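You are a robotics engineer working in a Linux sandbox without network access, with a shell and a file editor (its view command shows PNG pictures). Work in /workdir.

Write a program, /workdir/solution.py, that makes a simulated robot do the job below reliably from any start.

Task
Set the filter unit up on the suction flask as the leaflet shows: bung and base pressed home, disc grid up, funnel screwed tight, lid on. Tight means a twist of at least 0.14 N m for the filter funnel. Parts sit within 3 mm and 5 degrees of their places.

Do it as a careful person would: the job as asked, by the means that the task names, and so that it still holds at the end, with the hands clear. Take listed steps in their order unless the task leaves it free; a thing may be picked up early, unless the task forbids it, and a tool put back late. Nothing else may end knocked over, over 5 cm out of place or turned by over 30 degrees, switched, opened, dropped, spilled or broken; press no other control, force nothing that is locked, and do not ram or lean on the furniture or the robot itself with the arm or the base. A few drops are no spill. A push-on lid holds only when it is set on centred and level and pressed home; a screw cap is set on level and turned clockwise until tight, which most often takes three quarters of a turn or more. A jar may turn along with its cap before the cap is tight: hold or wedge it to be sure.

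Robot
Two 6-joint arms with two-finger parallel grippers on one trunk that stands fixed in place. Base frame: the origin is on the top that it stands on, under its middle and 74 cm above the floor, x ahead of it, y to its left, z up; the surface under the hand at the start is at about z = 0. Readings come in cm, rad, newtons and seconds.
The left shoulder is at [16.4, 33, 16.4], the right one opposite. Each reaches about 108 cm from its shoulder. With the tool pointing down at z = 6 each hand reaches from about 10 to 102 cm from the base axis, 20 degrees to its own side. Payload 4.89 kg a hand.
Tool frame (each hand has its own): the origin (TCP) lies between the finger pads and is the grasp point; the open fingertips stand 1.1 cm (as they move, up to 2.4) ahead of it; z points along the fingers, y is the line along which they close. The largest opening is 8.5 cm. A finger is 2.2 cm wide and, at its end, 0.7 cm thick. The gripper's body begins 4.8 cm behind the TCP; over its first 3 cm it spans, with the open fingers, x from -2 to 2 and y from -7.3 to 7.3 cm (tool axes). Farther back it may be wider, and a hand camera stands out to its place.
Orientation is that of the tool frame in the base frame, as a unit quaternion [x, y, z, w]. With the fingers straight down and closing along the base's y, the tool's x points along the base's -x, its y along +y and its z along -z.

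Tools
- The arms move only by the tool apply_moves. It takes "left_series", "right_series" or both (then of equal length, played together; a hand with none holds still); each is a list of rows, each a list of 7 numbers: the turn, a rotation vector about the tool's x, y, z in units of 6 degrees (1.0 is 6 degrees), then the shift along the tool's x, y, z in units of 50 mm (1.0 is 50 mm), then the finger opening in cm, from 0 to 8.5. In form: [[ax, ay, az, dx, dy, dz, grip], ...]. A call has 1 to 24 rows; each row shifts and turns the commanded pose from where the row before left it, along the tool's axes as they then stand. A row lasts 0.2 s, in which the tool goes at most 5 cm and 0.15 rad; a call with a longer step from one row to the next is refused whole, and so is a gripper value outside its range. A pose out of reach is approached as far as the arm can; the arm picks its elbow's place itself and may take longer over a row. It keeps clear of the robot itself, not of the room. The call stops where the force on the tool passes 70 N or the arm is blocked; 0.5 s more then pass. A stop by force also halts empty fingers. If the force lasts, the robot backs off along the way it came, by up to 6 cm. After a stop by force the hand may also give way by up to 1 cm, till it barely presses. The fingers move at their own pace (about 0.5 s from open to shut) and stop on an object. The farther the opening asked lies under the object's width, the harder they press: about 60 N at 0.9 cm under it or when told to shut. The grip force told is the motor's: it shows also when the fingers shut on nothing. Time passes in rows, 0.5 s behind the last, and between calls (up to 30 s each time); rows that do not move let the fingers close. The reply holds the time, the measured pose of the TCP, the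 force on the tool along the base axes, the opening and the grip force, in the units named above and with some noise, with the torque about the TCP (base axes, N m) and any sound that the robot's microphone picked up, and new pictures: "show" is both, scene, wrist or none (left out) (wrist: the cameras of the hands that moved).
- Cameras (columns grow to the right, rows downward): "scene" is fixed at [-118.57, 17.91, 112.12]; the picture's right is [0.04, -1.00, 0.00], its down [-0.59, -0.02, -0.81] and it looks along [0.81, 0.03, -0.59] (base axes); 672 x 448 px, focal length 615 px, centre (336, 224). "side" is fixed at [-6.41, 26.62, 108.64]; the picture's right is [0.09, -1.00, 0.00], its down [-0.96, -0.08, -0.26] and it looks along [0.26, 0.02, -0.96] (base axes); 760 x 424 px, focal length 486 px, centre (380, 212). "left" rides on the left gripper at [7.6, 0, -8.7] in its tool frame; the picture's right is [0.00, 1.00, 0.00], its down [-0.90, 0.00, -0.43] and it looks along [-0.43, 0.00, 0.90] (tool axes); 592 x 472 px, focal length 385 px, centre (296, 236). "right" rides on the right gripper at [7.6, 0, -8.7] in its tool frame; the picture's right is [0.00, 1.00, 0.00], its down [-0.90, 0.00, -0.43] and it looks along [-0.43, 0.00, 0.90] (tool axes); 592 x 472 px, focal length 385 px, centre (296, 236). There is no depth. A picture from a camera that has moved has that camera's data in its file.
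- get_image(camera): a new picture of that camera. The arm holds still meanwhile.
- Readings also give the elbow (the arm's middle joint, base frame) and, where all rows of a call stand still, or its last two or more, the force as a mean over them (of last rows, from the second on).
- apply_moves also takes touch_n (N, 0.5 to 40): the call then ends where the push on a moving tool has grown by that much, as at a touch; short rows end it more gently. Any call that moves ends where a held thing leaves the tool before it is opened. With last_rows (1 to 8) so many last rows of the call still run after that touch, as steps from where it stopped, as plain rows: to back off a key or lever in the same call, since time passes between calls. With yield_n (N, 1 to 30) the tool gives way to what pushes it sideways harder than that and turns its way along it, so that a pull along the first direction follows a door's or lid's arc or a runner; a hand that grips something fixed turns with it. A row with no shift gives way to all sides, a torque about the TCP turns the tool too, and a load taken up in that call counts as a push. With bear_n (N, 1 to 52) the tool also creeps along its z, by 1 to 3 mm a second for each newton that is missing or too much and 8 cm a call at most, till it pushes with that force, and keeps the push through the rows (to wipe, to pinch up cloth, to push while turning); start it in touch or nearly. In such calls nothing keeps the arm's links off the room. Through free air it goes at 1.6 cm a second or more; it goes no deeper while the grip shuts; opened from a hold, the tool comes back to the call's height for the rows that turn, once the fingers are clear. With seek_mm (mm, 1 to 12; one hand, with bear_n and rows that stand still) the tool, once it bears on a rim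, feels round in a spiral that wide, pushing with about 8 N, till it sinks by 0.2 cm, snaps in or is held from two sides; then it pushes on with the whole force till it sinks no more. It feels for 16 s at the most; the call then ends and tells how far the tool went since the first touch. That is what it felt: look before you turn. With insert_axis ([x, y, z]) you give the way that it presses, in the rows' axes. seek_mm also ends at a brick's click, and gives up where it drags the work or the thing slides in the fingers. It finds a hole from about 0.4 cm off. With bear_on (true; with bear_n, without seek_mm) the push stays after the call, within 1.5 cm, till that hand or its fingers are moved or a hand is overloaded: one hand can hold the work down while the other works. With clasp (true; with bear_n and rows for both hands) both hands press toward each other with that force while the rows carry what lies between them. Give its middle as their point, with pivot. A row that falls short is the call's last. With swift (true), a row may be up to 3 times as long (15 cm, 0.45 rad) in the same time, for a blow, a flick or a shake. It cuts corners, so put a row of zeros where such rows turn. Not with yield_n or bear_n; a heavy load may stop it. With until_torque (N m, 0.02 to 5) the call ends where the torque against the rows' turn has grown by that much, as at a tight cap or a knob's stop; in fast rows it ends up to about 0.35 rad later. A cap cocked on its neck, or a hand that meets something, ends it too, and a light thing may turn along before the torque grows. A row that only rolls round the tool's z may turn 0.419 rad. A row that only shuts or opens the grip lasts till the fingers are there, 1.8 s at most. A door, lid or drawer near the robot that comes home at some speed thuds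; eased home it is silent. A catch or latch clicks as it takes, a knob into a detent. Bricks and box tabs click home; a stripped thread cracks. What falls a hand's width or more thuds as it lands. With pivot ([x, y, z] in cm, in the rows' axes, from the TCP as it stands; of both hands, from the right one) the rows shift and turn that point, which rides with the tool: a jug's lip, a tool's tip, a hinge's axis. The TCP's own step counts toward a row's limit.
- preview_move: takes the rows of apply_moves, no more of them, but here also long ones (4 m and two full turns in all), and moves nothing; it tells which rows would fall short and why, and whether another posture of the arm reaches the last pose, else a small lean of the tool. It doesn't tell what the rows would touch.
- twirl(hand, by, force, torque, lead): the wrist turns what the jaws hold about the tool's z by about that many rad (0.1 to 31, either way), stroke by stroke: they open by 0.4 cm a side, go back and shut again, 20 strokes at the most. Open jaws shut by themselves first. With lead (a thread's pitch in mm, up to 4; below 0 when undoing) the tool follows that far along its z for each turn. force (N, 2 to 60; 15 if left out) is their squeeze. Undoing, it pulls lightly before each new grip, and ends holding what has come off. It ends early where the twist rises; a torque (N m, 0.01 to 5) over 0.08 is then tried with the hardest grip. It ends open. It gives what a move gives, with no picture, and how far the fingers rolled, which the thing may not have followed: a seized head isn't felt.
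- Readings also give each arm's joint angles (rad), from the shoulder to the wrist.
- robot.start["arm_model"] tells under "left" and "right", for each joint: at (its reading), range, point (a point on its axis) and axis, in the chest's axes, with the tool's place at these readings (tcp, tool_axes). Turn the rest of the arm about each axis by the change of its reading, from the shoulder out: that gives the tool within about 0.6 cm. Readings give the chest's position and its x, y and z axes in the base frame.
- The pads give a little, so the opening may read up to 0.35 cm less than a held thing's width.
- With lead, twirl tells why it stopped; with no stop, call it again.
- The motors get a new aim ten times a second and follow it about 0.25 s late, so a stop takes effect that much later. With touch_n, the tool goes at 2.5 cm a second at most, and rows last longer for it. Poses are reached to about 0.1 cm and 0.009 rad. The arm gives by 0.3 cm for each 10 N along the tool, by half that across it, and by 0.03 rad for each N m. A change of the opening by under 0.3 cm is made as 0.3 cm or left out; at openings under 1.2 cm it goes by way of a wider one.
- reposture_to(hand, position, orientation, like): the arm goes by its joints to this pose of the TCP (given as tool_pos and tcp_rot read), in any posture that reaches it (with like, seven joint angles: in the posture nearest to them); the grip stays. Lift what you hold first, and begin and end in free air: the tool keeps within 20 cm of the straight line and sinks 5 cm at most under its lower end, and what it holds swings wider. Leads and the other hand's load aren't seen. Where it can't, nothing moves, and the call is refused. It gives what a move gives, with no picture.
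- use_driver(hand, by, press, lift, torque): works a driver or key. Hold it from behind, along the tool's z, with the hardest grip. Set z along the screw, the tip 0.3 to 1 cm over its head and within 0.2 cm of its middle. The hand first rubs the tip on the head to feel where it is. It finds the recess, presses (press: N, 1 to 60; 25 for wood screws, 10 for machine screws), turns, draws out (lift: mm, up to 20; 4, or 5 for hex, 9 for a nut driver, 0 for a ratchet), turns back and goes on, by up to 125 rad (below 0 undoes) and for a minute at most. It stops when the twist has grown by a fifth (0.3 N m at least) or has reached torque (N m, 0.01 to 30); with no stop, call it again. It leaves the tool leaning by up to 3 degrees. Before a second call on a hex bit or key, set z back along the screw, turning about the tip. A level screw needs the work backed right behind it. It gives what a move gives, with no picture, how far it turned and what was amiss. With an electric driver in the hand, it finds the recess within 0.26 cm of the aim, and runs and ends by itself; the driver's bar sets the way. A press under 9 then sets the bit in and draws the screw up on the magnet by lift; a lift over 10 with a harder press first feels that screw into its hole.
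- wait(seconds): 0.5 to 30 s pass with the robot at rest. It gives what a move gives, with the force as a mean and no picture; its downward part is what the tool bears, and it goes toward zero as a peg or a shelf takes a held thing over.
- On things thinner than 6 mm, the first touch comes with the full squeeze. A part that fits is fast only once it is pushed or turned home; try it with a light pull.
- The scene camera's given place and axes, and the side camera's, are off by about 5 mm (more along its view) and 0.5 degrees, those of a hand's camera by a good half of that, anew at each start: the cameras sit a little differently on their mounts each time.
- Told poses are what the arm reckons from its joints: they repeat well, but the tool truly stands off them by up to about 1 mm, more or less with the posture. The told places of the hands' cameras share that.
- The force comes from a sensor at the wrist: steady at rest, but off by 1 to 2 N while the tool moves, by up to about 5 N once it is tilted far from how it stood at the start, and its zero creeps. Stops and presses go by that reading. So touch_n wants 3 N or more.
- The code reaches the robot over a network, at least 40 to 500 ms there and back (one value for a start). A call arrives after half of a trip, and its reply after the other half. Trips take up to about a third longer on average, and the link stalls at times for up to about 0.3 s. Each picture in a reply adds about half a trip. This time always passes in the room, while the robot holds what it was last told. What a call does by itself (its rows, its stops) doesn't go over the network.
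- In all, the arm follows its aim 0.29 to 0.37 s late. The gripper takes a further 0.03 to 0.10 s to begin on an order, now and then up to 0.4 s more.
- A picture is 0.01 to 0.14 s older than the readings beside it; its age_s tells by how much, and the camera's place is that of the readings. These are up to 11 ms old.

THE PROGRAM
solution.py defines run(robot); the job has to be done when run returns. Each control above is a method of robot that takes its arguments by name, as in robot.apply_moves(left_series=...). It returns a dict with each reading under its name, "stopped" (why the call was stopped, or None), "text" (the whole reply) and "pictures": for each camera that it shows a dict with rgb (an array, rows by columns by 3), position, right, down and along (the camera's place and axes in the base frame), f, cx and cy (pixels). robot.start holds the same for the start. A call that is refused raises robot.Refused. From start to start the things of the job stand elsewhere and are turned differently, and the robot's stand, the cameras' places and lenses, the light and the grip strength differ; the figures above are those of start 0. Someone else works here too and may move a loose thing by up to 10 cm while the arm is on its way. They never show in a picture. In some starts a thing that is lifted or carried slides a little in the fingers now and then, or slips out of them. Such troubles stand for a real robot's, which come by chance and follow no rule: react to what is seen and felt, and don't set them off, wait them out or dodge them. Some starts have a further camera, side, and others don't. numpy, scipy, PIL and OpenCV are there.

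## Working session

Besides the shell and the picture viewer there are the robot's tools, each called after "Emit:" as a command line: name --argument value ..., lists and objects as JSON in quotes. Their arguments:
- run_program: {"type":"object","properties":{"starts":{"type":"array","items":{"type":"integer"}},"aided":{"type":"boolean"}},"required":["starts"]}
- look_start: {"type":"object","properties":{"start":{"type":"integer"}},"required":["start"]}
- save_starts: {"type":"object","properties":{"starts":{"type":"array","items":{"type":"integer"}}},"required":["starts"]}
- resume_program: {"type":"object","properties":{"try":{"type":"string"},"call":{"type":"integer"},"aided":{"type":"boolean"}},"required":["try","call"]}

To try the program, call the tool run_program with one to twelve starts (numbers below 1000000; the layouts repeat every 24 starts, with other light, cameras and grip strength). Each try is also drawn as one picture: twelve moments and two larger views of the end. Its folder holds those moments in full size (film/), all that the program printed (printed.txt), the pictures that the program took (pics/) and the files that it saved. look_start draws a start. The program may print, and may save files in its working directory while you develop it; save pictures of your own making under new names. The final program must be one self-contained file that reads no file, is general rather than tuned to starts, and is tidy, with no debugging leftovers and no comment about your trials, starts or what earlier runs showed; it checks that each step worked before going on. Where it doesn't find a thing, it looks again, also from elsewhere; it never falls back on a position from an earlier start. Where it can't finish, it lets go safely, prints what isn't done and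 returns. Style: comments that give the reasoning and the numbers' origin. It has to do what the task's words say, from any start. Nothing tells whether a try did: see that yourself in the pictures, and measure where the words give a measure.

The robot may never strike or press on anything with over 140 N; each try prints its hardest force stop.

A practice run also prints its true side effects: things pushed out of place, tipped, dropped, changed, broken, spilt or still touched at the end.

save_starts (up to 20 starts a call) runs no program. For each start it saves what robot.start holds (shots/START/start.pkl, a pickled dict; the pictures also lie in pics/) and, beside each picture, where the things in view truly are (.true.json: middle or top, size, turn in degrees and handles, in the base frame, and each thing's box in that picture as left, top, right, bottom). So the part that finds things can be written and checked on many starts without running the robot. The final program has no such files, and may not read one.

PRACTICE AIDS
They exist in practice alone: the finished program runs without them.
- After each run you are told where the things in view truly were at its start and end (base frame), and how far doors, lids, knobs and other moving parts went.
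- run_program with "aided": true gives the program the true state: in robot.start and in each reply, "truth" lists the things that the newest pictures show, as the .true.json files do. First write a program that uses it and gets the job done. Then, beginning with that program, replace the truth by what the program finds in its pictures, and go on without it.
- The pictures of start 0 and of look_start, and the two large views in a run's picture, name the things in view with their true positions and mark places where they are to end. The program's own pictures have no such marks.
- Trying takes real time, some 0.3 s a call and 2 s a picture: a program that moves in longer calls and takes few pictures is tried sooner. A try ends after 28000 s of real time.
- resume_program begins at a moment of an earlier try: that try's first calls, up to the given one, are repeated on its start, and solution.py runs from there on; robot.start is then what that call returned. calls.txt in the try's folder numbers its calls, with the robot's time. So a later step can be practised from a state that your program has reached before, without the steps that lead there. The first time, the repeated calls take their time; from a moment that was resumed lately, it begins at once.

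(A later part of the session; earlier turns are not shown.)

```bash
cd /workdir; cat src/56_holds.py src/60_rig.py src/70_survey.py; cat dev/harness.py dev/ck.py dev/ed.py dev/sm.sh dev/lib.py
```

```text
# ---------------------------------------------------------------------------
# Where each part goes, and the ways to hold it.
# ---------------------------------------------------------------------------

# The part that takes it, and the heights of its foot over the bench: where it meets that part's
# rim, under which it has surely gone in, where it rests unpressed, and where it is home.
# slack is how far off the middle it still goes in. The order is the leaflet's.
Seat = collections.namedtuple("Seat", "carrier rim entered loose home slack")
SEATS = {BUNG: Seat(FLASK, 11.0, 10.3, 9.8, 9.7, 0.2),
         BASE: Seat(BUNG, 12.4, 9.0, 7.7, 7.6, 0.08),
         DISC: Seat(BASE, 15.8, 15.6, 15.4, 15.4, 0.09),
         FUNNEL: Seat(BASE, 15.8, 15.5, 15.2, 14.75, 0.11),
         LID: Seat(FUNNEL, 22.55, 22.25, 22.0, 22.0, 0.2)}
PLAY = 1.8      # by how much the fingers open wider than what they go round


class Hold:
    """A way to hold a part, the same from every side of its axis.

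    The pads meet it at height, where it has that width, depth behind their
    tips. lean is the angle between the fingers and the part's downward axis,
    positive with the camera toward its foot. Where the part is low, a leaning
    pad meets it aside from its middle, so that its corner stays off the bench.
    cost tells how unhandy the hold is for setting the part on; None if unfit.
    """

    def __init__(self, width, height, depth=0.0, aside=0.0, lean=0.0, cost=None):
        self.width, self.cost = width, cost
        self.contact = np.array([aside * np.sign(round(np.sin(2 * lean), 3)), 0, fingertip(width) - depth])
        # The tool in the part's frame.
        self.tool = shift(height * Z) @ turn(lean * Y) @ frame(np.zeros(3), -Z, X) @ shift(-self.contact)

    def suits(self, part):
        """Whether the part stays off the palm, the knuckles and the camera."""
        balls = np.vstack([gripper_balls(self.width), CAMERA_BALLS])
        balls = balls[balls[:, 3] > 2]
        gaps = distance_to_cylinders(apply(self.tool, balls[:, :3]), part.cylinders(np.eye(4)))
        return np.all(gaps > balls[:, 3] + 0.3)


def holds_of(part):
    for degrees in range(-165, 181, 15):
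        lean, steep = degrees * DEG, abs(degrees)
        # A long part's foot is seen best from a camera that leans toward it.
        long_cost = abs(degrees - 35) / 30 if steep <= 90 else None
        if part is BUNG:
            yield Hold(4.2, 2.05, 0.8, 0.3, lean, steep / 25 if steep <= 45 else None)
        if part is BASE:
            yield Hold(5.5, 6.55, 1.3, 0.0, lean, long_cost)
        if part is DISC:
            # The tips end 0.4 cm over its foot, which is as deep as it sinks into the base.
            yield Hold(4.1, 0.7 if steep <= 90 else 0.2, 0.3, 0.7, lean, 0 if steep == 0 else None)
        if part is FUNNEL:
            yield Hold(5.35, 6.0, 1.3, 0.0, lean, long_cost)
            yield Hold(5.76, 1.0, 1.2, 0.0, lean)
        if part is LID and steep <= 45:
            yield Hold(1.6, 2.1, 0.8, 0.5, lean, steep / 20)
        if part is LID and steep > 45:
            yield Hold(5.7, 0.8, 0.6, 0.4, lean)


HOLDS = {part: [hold for hold in holds_of(part) if hold.suits(part)] for part in SEATS}
# ---------------------------------------------------------------------------
# Driving the robot.
# ---------------------------------------------------------------------------

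def balls_along(cylinders):
    return np.array([np.r_[c[:3] + t * c[3:6], c[7]] for c in cylinders
                     for t in np.linspace(-c[6], c[6], int(2 * c[6] / c[7]) + 3)[1:-1]])


FIXED_BALLS = balls_along(MAST + COLUMN["left"] + COLUMN["right"])


def steps_along(poses):
    return [inv(a) @ b for a, b in zip(poses, poses[1:])]


class Rig:
    """The robot's calls and its latest readings, in terms of poses."""

    def __init__(self, robot):
        self.robot, self.readings = robot, robot.start
        self.grip = {hand: WIDE_OPEN for hand in HANDS}
        self.mount = {}     # for each hand camera, its true pose in the frame of the told one
        self.fixed_cameras = [name for name in robot.start["pictures"] if name not in HANDS]
        self.latest, self.snaps = {}, 0
        self.open_handed = {hand: [] for hand in HANDS}     # views that show the fingers wide open

    def joints(self, hand):
        return np.delete(self.readings[hand + "_joint angles"], 2)      # the third is a dummy

    def pose(self, hand):
        pose = shift(self.readings[hand + "_tool_pos"])
        pose[:3, :3] = Rotation.from_quat(self.readings[hand + "_tcp_rot"]).as_matrix()
        return pose

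    def opening(self, hand):
        return float(np.clip(self.readings[hand + "_opening"], 0, WIDE_OPEN))

    def force(self, hand):
        return np.array(self.readings[hand + "_force"])

    def balls(self, **postures):
        """The whole robot as it stands, or with an arm in another posture."""
        balls = [FIXED_BALLS]
        for hand in HANDS:
            centres, radii = robot_balls(hand, postures.get(hand, self.joints(hand)),
                                         gripper_balls(self.opening(hand)), SEEN_BALLS)
            balls.append(np.c_[centres[0], radii])
        return np.vstack(balls)

    def look(self, camera):
        shot = self.robot.get_image(camera=camera)["pictures"][camera]
        view = View(camera, np.ascontiguousarray(shot["rgb"], np.uint8),
                    frame(shot["position"], shot["along"], shot["right"]), float(shot["f"]),
                    np.array([shot["cx"], shot["cy"]]) - 0.5, self.balls())    # pixels count from 0
        view.pose = view.told @ self.mount.get(camera, np.eye(4))
        self.latest[camera] = view
        if camera in HANDS and self.opening(camera) > WIDE_OPEN - 0.1:
            self.open_handed[camera] = self.open_handed[camera][-30:] + [copy.copy(view)]
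        return view

    def calibrate(self, hand):
        self.mount[hand] = mount_of(self.open_handed[hand], WIDE_OPEN)[0]

    def rows(self, hand, steps):
        return [[*map(float, rotvec(step) / (6 * DEG)), *map(float, step[:3, 3] / 5.0),
                 float(self.grip[hand])] for step in steps]

    def send(self, hand, steps, **options):
        """One call, of steps that each begin where the last ends. Gives why it stopped, or None."""
        self.readings = self.robot.apply_moves(**{hand + "_series": self.rows(hand, steps)}, **options)
        remarks = self.readings["text"].split("\n")
        self.snaps += sum(remark.startswith("heard") and "snap" in remark for remark in remarks)
        return self.readings["stopped"] or next((remark for remark in remarks if "leant" in remark), None)

    def follow(self, hand, poses):
        """Through free air along the poses. A last row at rest lets the arm catch up."""
        poses = [self.pose(hand), *poses, poses[-1]]
        for k in range(0, len(poses) - 1, 24):
            stretch = poses[k:k + 25]
            stopped = self.send(hand, steps_along(stretch))
            now = self.pose(hand)
            if stopped and "left the tool" in stopped:
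                raise Setback("it slipped out of the fingers")
            if stopped or unlikeness(now, stretch[-1]) > 0.35:
                reached = k + int(np.argmin([unlikeness(now, pose) for pose in stretch]))
                back = poses[max(reached - 4, 0):reached][::-1]
                self.send(hand, steps_along([now, *line(now, poses[reached], 4), *back]))
                raise Blocked(stopped or "the arm fell short of its aim")

    def straight(self, hand, goal, stride=2.0):
        change = inv(self.pose(hand)) @ goal
        steps = int(max(norm(change[:3, 3]) / stride, norm(rotvec(change)) / 0.1)) + 1
        self.follow(hand, line(self.pose(hand), goal, steps))

    def along(self, hand, corners):
        """Along a route, coming to rest at each corner so that none is cut."""
        for a, b in zip(corners, corners[1:]):
            poses = [self.pose(hand)]
            fine = tool_poses(hand, between(a, b, 0.4))
            for pose in fine[:-1]:
                # Rows stay under the limits of 5 cm and 0.15 rad.
                step = inv(poses[-1]) @ pose
                if norm(step[:3, 3]) > 3.8 or np.trace(step) < 2 + 2 * np.cos(0.105):
                    poses.append(pose)
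            self.follow(hand, poses[1:] + [fine[-1]])

    def feel(self, hand, way, stride, force):
        """Goes the way (base axes) until the push has grown by force. Tells whether it did."""
        count = int(norm(way) / stride) + 1
        step = shift(way @ self.pose(hand)[:3, :3] / count)
        for done in range(0, count, 24):
            if self.send(hand, [step] * min(24, count - done), touch_n=force):
                return True
        return False

    def set_grip(self, hand, opening):
        self.grip[hand] = float(np.clip(opening, 0, WIDE_OPEN))
        self.rest(hand, 3)

    def rest(self, hand, rows, **options):
        self.send(hand, [np.eye(4)] * rows, **options)
# ---------------------------------------------------------------------------
# Looking the bench over.
# ---------------------------------------------------------------------------

LOOKOUT = 72.0      # height of the wrist while surveying: the fingers stay 20 cm above a leaflet


def covered(view, points):
    """Which points a view shows well inside its picture, and near enough to make things out."""
    return view.shows(points, 25) & (norm(points - view.eye) < 85)


def pan_toward(hand, point):
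    """About the first joint's angle that brings the hand over a point."""
    offset = point * MIRROR[hand][:3] - SHOULDER
    return np.arctan2(offset[1], offset[0]) - 0.3


def stations(hand, pans):
    """Triples of tool poses, a few cm apart, that need no turn of the first joint between."""
    triples = []
    # At the third and fourth of these the upper arm stands upright, where it meets nothing.
    wrists = [(14, LOOKOUT), (26, LOOKOUT), (35, LOOKOUT + 14), (43, LOOKOUT), (58, LOOKOUT)]
    for pan, (reach, height), bearing, lean in itertools.product(
            pans, wrists, circle(8), (0.05, 0.45, 0.8)):
        out = heading(pan) * MIRROR[hand][:3]
        side = heading(pan + np.pi / 2) * MIRROR[hand][:3]
        gaze = np.sin(lean) * heading(bearing) - np.cos(lean) * Z
        pose = frame(np.zeros(3), gaze, heading(bearing + np.pi / 2)) @ inv(CAMERA)
        wrist = flat(shoulder_of(hand)) + WRIST_SIDE * side + reach * out + height * Z
        pose[:3, 3] = wrist + TOOL_LINK * pose[:3, 2]
        triples.append([pose, shift(5.5 * out) @ pose, shift(7 * Z - 2 * out) @ pose])
    return np.array(triples)


class Survey:
    """Takes the hand cameras to wherever they show the most of what is still to be seen."""

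    def __init__(self, rig, bench, space_of):
        self.rig, self.bench, self.space_of = rig, bench, space_of
        self.views, self.times_seen = [], np.zeros(GRID_SIZE[:2])

    def needs(self, wanted):
        """Sample points on ground not seen as often as wanted, and in doubtful space; and weights."""
        ground = np.clip(wanted - self.times_seen, 0, 2)[::4, ::4] * 16
        # A small patch of doubt beside a shoulder keeps the whole arm from turning.
        matters = wanted ** 2 + 12 * sum(within(24, shoulder_of(hand)) for hand in HANDS)
        air = self.bench.suspect(self.bench.measured()) * 0.7 ** self.bench.tries
        air = (air * matters[..., None])[::2, ::2, ::4] * [2, 1, 0.5]
        return (np.vstack([PLACES[::4, ::4][ground > 0], VOXELS[::2, ::2, ::4][air > 0.6]]),
                np.r_[ground[ground > 0], air[air > 0.6]])

    def offers(self, space, points, weights, toward):
        """The stations that would show enough, each with its worth."""
        hand, now = space.hand, self.rig.joints(space.hand)
        facing = pan_toward(hand, toward)
        pans = [now[0], *np.arange(min(now[0], facing - 0.9), max(now[0], facing + 1.0), 0.45)]
        triples = stations(hand, pans)
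        joints, room = space.rate(triples)
        fit = room > min(0.3, space.clearance(now) - 0.05)
        trial = copy.copy(self.rig.latest[hand])
        for poses, q in zip(triples[fit], joints[fit]):
            trial.pose, trial.balls = poses[0] @ CAMERA, self.rig.balls(**{hand: q[0]})
            gain = weights @ covered(trial, points)
            if gain > 150 and not any(norm(view.eye - trial.eye) < 10 and angle(
                    view.pose[:3, 2], trial.pose[:3, 2]) < 0.3 for view in self.views):
                yield gain / (1 + norm((q[0] - now) * LEVER) / 600), space, q

    def visit_best(self, wanted, toward):
        """One more station; False if none helps."""
        rig, needs = self.rig, self.needs(wanted)
        offers = [offer for hand in HANDS for offer in self.offers(self.space_of(hand), *needs, toward)]
        for _, space, triple in sorted(offers, key=lambda offer: -offer[0]):
            route = Route(space, rig.joints(space.hand), triple[0], 2.5)
            if route.free(route.start, route.goal):
                views = []
                for joints in triple:
                    rig.along(space.hand, [rig.joints(space.hand), joints])
                    views.append(rig.look(space.hand))
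                self.bench.add(views)
                self.bench.update()
                self.views.append(views[0])
                self.times_seen += covered(views[0], PLACES)
                return True
        return False

    def cover(self, wanted, most, toward):
        """Visits stations until each cell was seen as often as wanted says."""
        for _ in range(most):
            if not self.visit_best(wanted, toward):
                break
        for camera in self.rig.fixed_cameras:
            self.bench.look_through(self.rig.look(camera))
        self.bench.update()
        for hand in HANDS:
            self.rig.calibrate(hand)
        for view in self.views:
            view.pose = view.told @ self.rig.mount[view.name]
# dev wrapper: logs, checkpoints, resume
import sys,os; sys.path.insert(0,'/workdir/dev')
from exp import *
import lib, traceback
from t_map import draw
from mont import mont
class Spy:
    def __init__(s,robot,n=0): s.r=robot; s.start=robot.start; s.Refused=robot.Refused; s.n=n; s.T={}; s.upd(robot.start)
    def upd(s,r): s.T.update({t['name']:t for t in r.get('truth',[])})
    def __getattr__(s,k):
        f=getattr(s.r,k)
        def g(**kw):
            s.n+=1; r=f(**kw); s.upd(r)
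            if k!='get_image':
                h='left' if 'left_series' in kw else 'right'; opt={a:b for a,b in kw.items() if 'series' not in a}
                extra=[l for l in r['text'].split('\n') if not l.startswith(('left_','right_','chest','time','left joints','right joints'))]
                rows=kw.get(h+'_series',[[0]*7])
                if opt or extra or (not np.any(np.array(rows)[:,:6]) and r[h+'_gripper_force']>2): log(f"  {h[0]} {opt} n{len(rows)} g{rows[-1][6]:.1f}",r[h+'_tool_pos'],'F',r[h+'_force'],'M',r[h+'_moment'],'op',r[h+'_opening'],r[h+'_gripper_force'],[e.replace('the force on the tool changed by as much as was asked','TOUCH').split('; the commanded')[0].replace('stopped in row','st').replace(f' ({h} hand)','')[:130] for e in extra] or '')
            return r
        return g
spy=None; t0=time.time(); fitn=[0]
def log(*a):
    with open('log.txt','a') as f: print(f'[{spy.n} {time.time()-t0:.0f}s]',*a,file=f)
def true(part):
    t=spy.T.get(NAMES[part.name]); return f"TRUE {t['centre']} y{t['yaw']} t{t['tilt']} z{t['foot_top_z'][0]}" if t else ''
def say(part,P): return f"{part.middle(P)} tilt {angle(P[:3,2],Z)/DEG:.1f} z {P[2,3]:.2f}"
def short(a):
    if isinstance(a,Part): return a.name
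    if isinstance(a,str): return a
    if isinstance(a,Way): return f"way({a.hand} {np.arctan2(-a.hold.tool[0,2],-a.hold.tool[2,2])/DEG:.0f} c{a.cost:.1f})"
    return ''
def trace(cls,name):
    f=getattr(cls,name)
    def g(self,*a,**k):
        log(name,*[x for x in map(short,a) if x]); return f(self,*a,**k)
    setattr(cls,name,g)
lastfit=[]
def save_fit(tag,fit):
    pickle.dump((fit.pose,fit.views),open(f'fit_{spy.n:04d}_{tag}.pkl','wb'))
    try: cv2.imwrite(f'fit_{spy.n:04d}_{tag}.jpg',mont([cv2.resize(draw(v,[fit],2,30),(330,330)) for v in fit.views[-3:]],3))
    except Exception as e: log('nodraw',e)
def instrument():
    View.__getstate__=lambda s:{k:v for k,v in s.__dict__.items() if k not in('edges','colours')}
    Rig.__getstate__=lambda s:{k:({a:b for a,b in v.items() if a!='pictures'} if k=='readings' else v) for k,v in s.__dict__.items() if k!='robot'}
    Job.__getstate__=lambda s:{k:v for k,v in s.__dict__.items() if k!='troubles'}
    fi=Fit.__init__
    def init(s,*a,**k): fi(s,*a,**k); lastfit[:]=lastfit[-3:]+[s]
    Fit.__init__=init
    for n in 'pick_up grip deliver lay_down set_on press_home screw_tight let_go locate withdraw'.split(): trace(Job,n)
    for n in 'search lose'.split(): trace(Workplace,n)
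    def after(cls,name,fn):
        f=getattr(cls,name)
        def g(self,*a,**k):
            r=None
            try: r=f(self,*a,**k); return r
            finally: fn(self,r,*a)
        setattr(cls,name,g)
    def conf(s,r,part,views,*a):
        f=lastfit[-1]; log('confirm',part.name,r,len(views),'m%.2f s%.2f n%d'%(getattr(f,'merit',-1),f.support,f.count),say(part,f.pose),true(part)); save_fit('c'+part.name,f)
    after(Workplace,'confirm',conf)
    def insp(s,r,part,views,*a):
        f=min(lastfit[-3:],key=lambda f:unlikeness(f.pose,s.place.poses.get(part,lastfit[-1].pose))); log('inspect',r,part.name,len(views),'s%.2f n%d'%(f.support,f.count),say(part,f.pose),true(part)); save_fit('i'+part.name,f)
    after(Job,'inspect',insp)
    def hold(s,r,hand):
        view=lastfit[-1].views[0]; part,h=s.place.load[view.name]; f=min(lastfit[-3:],key=lambda f:norm((f.pose-view.tool@inv(h.tool)).ravel()))
        log('hold',part.name,['%.2f'%x.support for x in lastfit[-3:] if x.views[0] is view],f.count,f.offset*f.spread*[1,1,1,57,57,57],say(part,f.pose),true(part)); save_fit('h'+part.name,f)
    after(Job,'check_hold',hold)
    after(Groping,'missed',lambda s,r,o:log('    MISS',o,'z %.2f'%job.held_pose(*job.place.load)[2,3],'next',s.best()))
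    lg=Job.let_go
    def let_go(s,hand):
        if hand in s.place.load: log('    PUT',s.place.load[hand][0].name,s.held_pose(hand)[:3,3]-flat(s.place.last_seen[FLASK]))
        return lg(s,hand)
    Job.let_go=let_go
    after(Workplace,'spot',lambda s,r,part,views,*a:log('spot',part.name,r,len(views),say(part,s.poses[part]) if r else '',true(part)))
    sg=lib.sightings
    def sight(part,*a,**k):
        F=sg(part,*a,**k); log('  sightings',[(round(f.merit,2),*map(int,part.middle(f.pose)[:2]),int(angle(f.pose[:3,2],Z)/DEG)) for f in F[:3]]); return F
    lib.sightings=sight
    def checkpoint(s,*a): pickle.dump(s,open(f'ck_{spy.n}.pkl','wb')); log('CHECKPOINT')
    m=Job.mount
    def mount(s,part):
        if part in s.place.stack: return
        if part.name==STOP[0]: checkpoint(s); raise SystemExit
        checkpoint(s)
        try: return m(s,part)
        except Exception as e:
            log('SETBACK',repr(e)); STOP[1]-=1
            if STOP[1]<0: print('too many',repr(e)); traceback.print_exc(file=open('log.txt','a')); raise SystemExit
            raise
    Job.mount=mount
STOP=[None,3]
def relink(job):
    N={p.name:p for p in PARTS}
    def fix(x):
        if isinstance(x,Part): return N[x.name]
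        if type(x) is dict: return {fix(k):fix(v) for k,v in x.items()}
        if type(x) in(list,tuple,set): return type(x)(fix(v) for v in x)
        return x
    for o in job,job.place: o.__dict__.update(fix(o.__dict__))
def main(robot,resume=None,stop=None,setbacks=3):
    global spy,t0,job
    np.set_printoptions(legacy='1.25'); t0=time.time()
    STOP[:]=stop,setbacks
    if not hasattr(Job,'_i'): instrument(); Job._i=1
    try:
        if resume:
            spy=Spy(robot,resume[1]); job=pickle.load(open(f'/workdir/runs/{resume[0]}/ck_{resume[1]}.pkl','rb')); job.rig.robot=spy; relink(job); job.troubles=(Setback,robot.Refused)
        else: spy=Spy(robot); job=Job(spy)
        job.run()
    except SystemExit: pass
    print('stack',len(job.place.stack),'calls',spy.n,'real',round(time.time()-t0),'cpu',round(time.process_time()))
from t_find import *
import harness
def ck(r,n):
    job=pickle.load(open(f'/workdir/runs/{r}/ck_{n}.pkl','rb')); harness.relink(job); return job
def mapimg(pl,marks=(),scale=5):
    H=pl.bench.heights; im=cv2.applyColorMap(np.uint8(np.clip(H*9,0,255)),cv2.COLORMAP_JET); im[H==0]=90; im[(H>pl.bench.measured())]//=2
    im=cv2.resize(im,None,fx=scale,fy=scale,interpolation=0)
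    px=lambda p:(int((p[1]-GRID_LOW[1]+.5)*scale),int((p[0]-GRID_LOW[0]+.5)*scale))
    for p,P in pl.poses.items(): cv2.circle(im,px(p.middle(P)),int(p.radius*scale),(255,255,255),1); cv2.putText(im,p.name[:2],px(p.middle(P)),0,.4,(255,255,255))
    for b in pl.rig.balls():
        if b[2]<20: cv2.circle(im,px(b),int(b[3]*scale),(0,0,0),1)
    for m in marks: cv2.circle(im,px(m),3,(255,0,255),-1)
    return im[20*scale:150*scale,35*scale:215*scale]
def sub(p,*pairs):
    p='/workdir/'+p; s=open(p).read()
    for a,b in pairs:
        assert a in s,(p,a)
        s=s.replace(a,b)
    open(p,'w').write(s)
def cut(p,a,b,new):
    p='/workdir/'+p; s=open(p).read(); i=s.index(a); j=s.index(b,i) if b else len(s)
    open(p,'w').write(s[:i]+new+s[j:])
#!/bin/bash
# summary of runs
cd /workdir/runs
for r in "$@"; do echo "== $r"; python3 - $r <<'P'
import sys,re
L=open(sys.argv[1]+'/log.txt').read().split('\n'); miss=0; o=[]
for l in L:
    m=re.match(r'\[(\d+) (\d+)s\]\s+(.*)',l)
    if not m: continue
    n,t,x=m.groups()
    if x.startswith('MISS'): miss+=1
    elif x.startswith('PUT'): o.append(f'{x[4:]}m{miss}'); miss=0
    elif x.startswith('grip '): o.append(x[9:].split(')')[0].replace('right','r').replace('left','l'))
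    elif x.startswith(('SETBACK','search','lay_down','lose','locate')): o.append(f'@{n} '+x[:110].upper())
    elif x.startswith('CHECK'): o.append(f'\n  @{n}')
    elif 'until_torque' in x: o.append('T' if 'torque grew' in x else 't'+re.search(r'M \[.*?, .*?, (.*?)\]',x)[1])
    if 'heard' in x: o.append(re.search(r"heard: ([^']*)",x)[1])
    if 'leant' in x or 'left the tool' in x: o.append(f'@{n} !!'+x[x.rfind('[\''):])
print(re.sub(' +',' ',' | '.join(o)).replace('| \n','\n').strip('\n'))
P
done
import glob as _g
for _f in sorted(_g.glob('/workdir/src/*.py')):
    exec(compile(open(_f).read(),_f,'exec'),globals())
```

```bash
cd /workdir; cat src/80_place.py src/84_grasp.py
```

```text
# ---------------------------------------------------------------------------
# What is known of the workplace, and getting about in it.
# ---------------------------------------------------------------------------

# The merit from which a fit counts as the part. Glass and amber plastic show few of their edges.
CONVINCING = {FLASK: 0.2, BUNG: 0.45, BASE: 0.42, DISC: 0.6, FUNNEL: 0.4, LID: 0.55}


class Workplace:
    def __init__(self, robot):
        self.rig = Rig(robot)
        self.bench = BenchMap(self.rig.balls())
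        self.poses = {}         # of the parts that rest somewhere, as far as they are known
        self.last_seen = {}     # for each part, a point near which to look for it
        self.stack = [FLASK]    # what has been put together
        self.load = {}          # for a hand that holds something: the part and the hold
        self.top = None         # the cells where there surely is bench
        self.berth = 2.5        # the room that a travelling arm leaves, where it can

    # Moving about

    def obstacles(self, without=None):
        found = [c for part, pose in self.poses.items() if part is not without for c in part.cylinders(pose)]
        if FLASK in self.poses:
            # The flask may turn, so its barb may point any way.
            barb = apply(self.poses[FLASK], BARB_HEIGHT * Z)
            found.append(cylinder(barb - 0.5 * Z, barb + 0.5 * Z, BARB_REACH))
        elif self.bench.flask_found:
            # It is gone from its place, by 10 cm at most.
            middle = flat(self.last_seen[FLASK])
            top = home_height(self.stack[-1]) + self.stack[-1].height
            found.append(cylinder(middle - 50 * Z, middle + top * Z, 10 + FLASK.radius))
        return found

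    def space(self, hand):
        load = ()
        if hand in self.load:
            part, hold = self.load[hand]
            load = balls_along(part.cylinders(inv(hold.tool)))
        return Space(hand, self.rig.joints(OTHER[hand]), self.obstacles(), self.bench.field,
                     self.rig.opening(hand), load)

    def travel(self, hand, goals):
        """Goes to the first of a few postures to which there is a way, and tells which."""
        for k, goal in enumerate(itertools.islice(goals, 4)):
            corners = find_route(self.space(hand), self.rig.joints(hand), goal, self.berth)
            if corners:
                self.rig.along(hand, corners)
                return k
        raise Setback(f"the {hand} arm has no free way")

    def parking(self, hand, points):
        """An upright posture, turned as far from some points as the shoulder is free to turn."""
        now = self.rig.joints(hand)
        space = Space(hand, upright(-1.0), self.obstacles(), self.bench.field, WIDE_OPEN)
        options = [upright(now[0], now[5])]
        least = min(0.5, space.clearance(options[0]))
        for step in (-0.1, 0.1):
            turned = (upright(pan, now[5]) for pan in np.arange(now[0] + step, 25 * step, step))
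            options += itertools.takewhile(lambda joints: space.clearance(joints) >= least, turned)
        above = np.vstack([flat(point) + np.outer([5, 20, 40, 60], Z) for point in points])
        return max(options, key=lambda joints: np.minimum(distance_to_cylinders(
            above, arm_cylinders(hand, joints)), 30).mean() - 2 * abs(joints[0] - now[0]))

    def park(self, hand, points):
        goal = self.parking(hand, points)
        if norm(goal - self.rig.joints(hand)) > 0.05:
            self.travel(hand, [goal])

    # Looking

    def look(self, hand):
        view = self.rig.look(hand)
        view.held = self.carried(hand, view.tool)
        return view

    def carried(self, hand, tool):
        return [(part.bulk, tool @ inv(hold.tool)) for holder, (part, hold) in self.load.items()
                if holder == hand]

    def in_sight(self, view, point):
        """Whether a view shows a part at that point, with nothing before it."""
        around = point + ring(2.8, 0, 8)
        before = view.held + [(part.bulk, pose) for part, pose in self.poses.items()
                              if norm(flat(part.middle(pose) - point)) > 4]
        return (view.shows(around).all() and not view.hidden(around, before).any()
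                and not screened(around, view.eye, self.bench.heights).any())

    def viewpoints(self, hand, point, distance, near, earlier):
        """Postures that show a point, unlike the earlier views; those closest to near first."""
        attitudes = [frame(point, np.sin(lean) * heading(bearing) - np.cos(lean) * Z, heading(bearing + roll))
                     for bearing in circle(12) for lean in (0.2, 0.55, 0.9) for roll in circle(4)]
        attitudes.append(tool_poses(hand, near)[0] @ CAMERA)
        attitudes[-1][:3, 3] = point
        # The point is to lie above the picture's middle, away from the fingers, or else beside a load.
        sights = [[0, 0.15, -1]] + ([[0.45, 0.2, -1], [-0.45, 0.2, -1]] if hand in self.load else [])
        cameras = np.array([attitude @ shift(distance * unit(np.array(sight)))
                            for attitude in attitudes for sight in sights])
        joints, room = self.space(hand).rate((cameras @ inv(CAMERA))[:, None])
        trial = copy.copy(self.rig.latest[hand])
        for k in sorted(np.flatnonzero(room > 0.2), key=lambda k: norm((joints[k, 0] - near) * LEVER)):
            trial.pose, trial.balls = cameras[k], self.rig.balls(**{hand: joints[k, 0]})
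            trial.held = self.carried(hand, cameras[k] @ inv(CAMERA))
            if self.in_sight(trial, point) and all(angle(view.eye - point, trial.eye - point) > 0.7
                                                   for view in earlier):
                yield joints[k, 0]

    def look_at(self, hand, point, distance, near=None, earlier=()):
        near = self.rig.joints(hand) if near is None else near
        self.travel(hand, self.viewpoints(hand, point, distance, near, earlier))
        return self.look(hand)

    def neighbours(self, part):
        """The other parts that are near enough to hide some of it. Glass hides nothing."""
        return [(other.solid, pose) for other, pose in self.poses.items() if other not in (part, FLASK)
                and norm(flat(other.middle(pose) - part.middle(self.poses[part]))) < 12]

    def note(self, part, pose):
        """Records a part's pose. What has been put together moves as one."""
        self.poses[part], self.last_seen[part] = pose, part.middle(pose)
        for other in self.stack if part in self.stack else ():
            self.poses[other] = shift(flat(part.middle(pose)) + home_height(other) * Z)
            self.last_seen[other] = other.middle(self.poses[other])

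    def lose(self, part):
        for lost in self.stack if part in self.stack else [part]:
            self.poses.pop(lost, None)

    def ground(self, point, radius):
        """The cells near a point on which a part could lie: not those under a leaflet."""
        return within(radius, point) & (ndimage.grey_erosion(self.bench.measured(), 3) < 13)

    def spot(self, part, views, radius):
        """Looks for a part in the views, round where it was last seen. Tells whether it shows."""
        centre = self.last_seen[part]
        standing = home_height(part) if part in self.stack else None
        fits = sightings(part, views, self.ground(centre, radius), self.bench.measured(), standing)
        taken = [other.middle(pose) for other, pose in self.poses.items()
                 if other is not part and other not in self.stack]
        fits = [fit for fit in fits if fit.merit > CONVINCING[part]
                and all(norm(part.middle(fit.pose) - middle) > 3 for middle in taken)]
        if fits:
            # Other kits on the bench have things that look much the same, but farther off.
            best = max(fits, key=lambda fit: fit.merit - 0.003 * norm(part.middle(fit.pose) - centre))
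            self.note(part, best.pose)
            self.bench.flask_found |= part is FLASK
        if FLASK in self.poses:
            self.bench.forget(self.obstacles())
            self.bench.update()
        return bool(fits)

    def look_round(self):
        """Maps the bench and finds the parts."""
        rig = self.rig
        for hand in HANDS:
            # The one way that is sure to be free, before anything has been seen, is straight up.
            for goal in line(rig.pose(hand), shift((LOOKOUT - TOOL_LINK - rig.pose(hand)[2, 3]) * Z)
                             @ rig.pose(hand), 2):
                rig.straight(hand, goal, 4.0)
                self.bench.look_through(rig.look(hand))
        for camera in rig.fixed_cameras:
            self.bench.look_through(rig.look(camera))
        self.bench.update()
        scene = rig.latest["scene"]
        focus = scene.at_height(scene.centre, 8.0)      # this camera is aimed at the job
        self.last_seen = dict.fromkeys(PARTS, focus)
        wanted = 1.0 * within(40, focus) + within(60, focus)
        survey = Survey(rig, self.bench, self.space)
        # Once the flask is found, the arms may move more freely and see the rest.
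        for stops in (6, 8):
            survey.cover(wanted, stops, focus)
            self.spot(FLASK, survey.views, 75)
        for part in SEATS:
            self.spot(part, survey.views, 75)
        self.top = self.between_things(focus)

    def between_things(self, focus):
        """The bench is convex, so it lies under the hull of all that stands on it."""
        standing = (self.bench.measured() > 2) & within(60, focus)
        for point in [np.zeros(3), *map(shoulder_of, HANDS), *self.last_seen.values()]:
            standing |= within(5, point)
        hull = cv2.convexHull(cv2.findNonZero(standing.astype(np.uint8)))
        return cv2.fillConvexPoly(np.zeros(GRID_SIZE[:2], np.uint8), hull, 1)

    def search(self, part):
        """Looks for a part from new places, farther and farther round where it was last seen."""
        centre = self.last_seen[part]
        survey = Survey(self.rig, self.bench, self.space)
        for hand in HANDS:
            self.park(hand, [centre])
        for radius, times, stops in ((22, 2, 3), (45, 3, 7), (100, 3, 14)):
            survey.cover(times * 1.0 * within(radius, centre), stops, centre)
            if self.spot(part, survey.views, radius + 5):
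                return
        raise Setback(f"the {part.name} is nowhere to be seen")

    def confirm(self, part, views, off=0.4):
        """Refines the pose of a resting part. Tells whether it still is about where it was."""
        fit = fit_on_bench(part, self.poses[part], views, off, 0.15 * off, self.neighbours(part))
        # In the stack, the other parts cover much of its colour.
        if fit.support > 0.3 if part in self.stack else fit.merit > 0.8 * CONVINCING[part]:
            self.note(part, fit.pose)
            return True
        return False


def upright(pan, roll=0.0):
    """A posture that takes up little room: the arm nearly straight up, the hand hanging down."""
    return np.array([pan, 0.0, 0.7, 0.7, np.pi / 2, roll])


def home_height(part):
    return SEATS[part].home if part in SEATS else 0.0
# ---------------------------------------------------------------------------
# Choosing the hand and the hold, and where to change them if need be.
# ---------------------------------------------------------------------------

STAND_OFF = 6.0     # from here the hand goes straight in, with the part in the middle of its picture
HOVER = 3.0         # and from this height a part is let straight down
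REGRASP = 8.0       # the cost of a change of grip; an unhandy hold or a tight corner costs 1 to 3
# tool is the tool's pose in the part's frame, joints the posture from which it goes in.
Way = collections.namedtuple("Way", "cost hand hold tool joints")


class Planner:
    """The ways to take one part and to set it somewhere, as things stand now."""

    def __init__(self, place, part, failures):
        self.place, self.part, self.failures = place, part, failures
        self.seat = shift(flat(place.last_seen[FLASK]) + SEATS[part].loose * Z)
        self.work = [self.seat[:3, 3], place.last_seen[part]]
        self.parked = {hand: place.parking(hand, self.work) for hand in HANDS}

    def space(self, hand, width):
        shut = gripper_balls(width)     # the tips move forward as the fingers close
        return Space(hand, self.parked[OTHER[hand]], self.place.obstacles(self.part), self.place.bench.field,
                     min(width + PLAY, WIDE_OPEN), shut[shut[:, 3] < 0.5])

    def ways(self, hand, hold, pose, rise, setting, sides=24):
        """The sides from which a hold can be taken at a pose, or given up there; the best first.

        The empty hand moves along its fingers, the loaded one straight up or down by rise.
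        """
        grasps = np.array([turn(side * Z) for side in circle(sides)]) @ hold.tool
        tools = pose @ grasps
        # The fingers point no higher than level, and close along a line that is roughly level.
        usable = (tools[:, 2, 2] < 0.05) & (np.abs(tools[:, 2, 1]) < 0.6)
        grasps, tools = grasps[usable], tools[usable]
        if not len(tools):
            return []
        runs = np.stack([tools @ shift(-STAND_OFF * Z), tools @ shift(-STAND_OFF / 2 * Z), tools,
                         shift(rise / 2 * Z) @ tools, shift(rise * Z) @ tools], 1)
        space = self.space(hand, hold.width)
        joints, least = space.rate(runs[:, ::-1] if setting else runs)
        found = []
        for grasp, tool, run in zip(grasps[least > 0], tools[least > 0], joints[least > 0]):
            cramped = np.mean(np.clip(2.5 - space.clearance(run), 0, None) ** 2) / 2
            # The last joint needs some way left for corrections.
            cramped += 3 * max(0.0, np.abs(run[:, 5]).max() - 2.7)
            far = norm((run[0] - self.place.rig.joints(hand)) * LEVER) / 150
            failed = sum(unlikeness(tool, other) < 1 for other in self.failures)
            found.append(Way(cramped + far + 4 * abs(tool[2, 1]) + 4 * failed, hand, hold, grasp, run[0]))
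        return sorted(found, key=cost_of)

    def takings(self, hand, hold, pose, sides=24):
        # An upright base has its stem in a hole.
        return self.ways(hand, hold, pose, lift_of(self.part, pose), False, sides)

    def seatings(self, hand, hold):
        seat = SEATS[self.part]
        # Fingertips may come down on the seat's rim, so the last bit is left to the sense of touch.
        return self.ways(hand, hold, shift(0.4 * Z) @ self.seat, seat.rim - seat.loose + HOVER - 0.4, True)

    def direct(self):
        """For each hand and hold that can set the part on its seat, the cost of that."""
        return {(hand, hold): hold.cost + ways[0].cost for hand in HANDS for hold in HOLDS[self.part]
                if hold.cost is not None for ways in [self.seatings(hand, hold)] if ways}

    def free_spots(self):
        """A few places with room all round."""
        place = self.place
        room = np.min([place.bench.field[:, :, 1], place.bench.field[:, :, 12] - 5,
                       distance_to_cylinders(PLACES + Z, place.obstacles(self.part)),
                       distance_to_cylinders(PLACES + Z, MAST) - 5,
                       distance_to_cylinders(PLACES + Z, COLUMN["left"] + COLUMN["right"]) - 10], 0)
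        room = place.top * np.minimum(room, 14) - 0.02 * norm(PLACES - self.work[1])
        for _ in range(6):
            if room.max() > 5:
                spot = PLACES.reshape(-1, 3)[np.argmax(room)]
                room[within(14, spot)] = 0
                yield spot

    def layings(self):
        """Pairs of a pose in which to let the part go, and the pose in which it then rests."""
        part = self.part
        # From 60 degrees a flat part falls onto its foot: a way to turn it over.
        tilts = {BUNG: [(0, 0), (90, 90)], BASE: [(90, 90)], DISC: [(0, 0), (60, 0)],
                 FUNNEL: [(0, 0), (91, 91)], LID: [(0, 0), (60, 0)]}[part]
        for spot, (released, rest) in itertools.product(self.free_spots(), tilts):
            for yaw in circle(8 if released else 1):
                yield part.resting(spot, released * DEG, yaw), part.resting(spot, rest * DEG, yaw)

    def detours(self):
        """What each hand and hold costs, with up to three changes of grip; and where to change."""
        @functools.cache
        def reachable(pose):
            return {(hand, hold): ways[0].cost for hand in HANDS for hold in HOLDS[self.part]
                    for ways in [self.takings(hand, hold, np.reshape(pose, (4, 4)), 8)] if ways}

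        costs, layings = dict(self.direct), list(self.layings())
        for _ in range(3):
            onward = [min((cost + costs.get(key, np.inf) for key, cost in reachable(tuple(rest.flat)).items()),
                          default=np.inf) + 4 * angle(released[:3, 2], rest[:3, 2]) for released, rest in layings]
            for rest_cost, (released, _) in zip(onward, layings):
                for key, cost in reachable(tuple(released.flat)).items():
                    costs[key] = min(costs.get(key, np.inf), REGRASP + cost + rest_cost)
        return costs, [(cost, *laying) for cost, laying in zip(onward, layings) if cost < np.inf]

    def grasps(self):
        """The ways to take the part from which it can reach its seat; the best first."""
        takings = [way for hand in HANDS for hold in HOLDS[self.part]
                   for way in self.takings(hand, hold, self.place.poses[self.part])]

        def rated(costs):
            ways = [way._replace(cost=way.cost + costs.get((way.hand, way.hold), np.inf)) for way in takings]
            return sorted((way for way in ways if way.cost < np.inf), key=cost_of)

        ways = rated(self.direct)
        if takings and (not ways or ways[0].cost > REGRASP + 4):
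            ways = rated(self.detours[0])
        return ways


def cost_of(way):
    return way.cost


def lift_of(part, pose):
    """How far to lift a part straight up. An upright base has its stem in a hole."""
    return 7.0 if part is BASE and pose[2, 2] > 0.9 else HOVER
```

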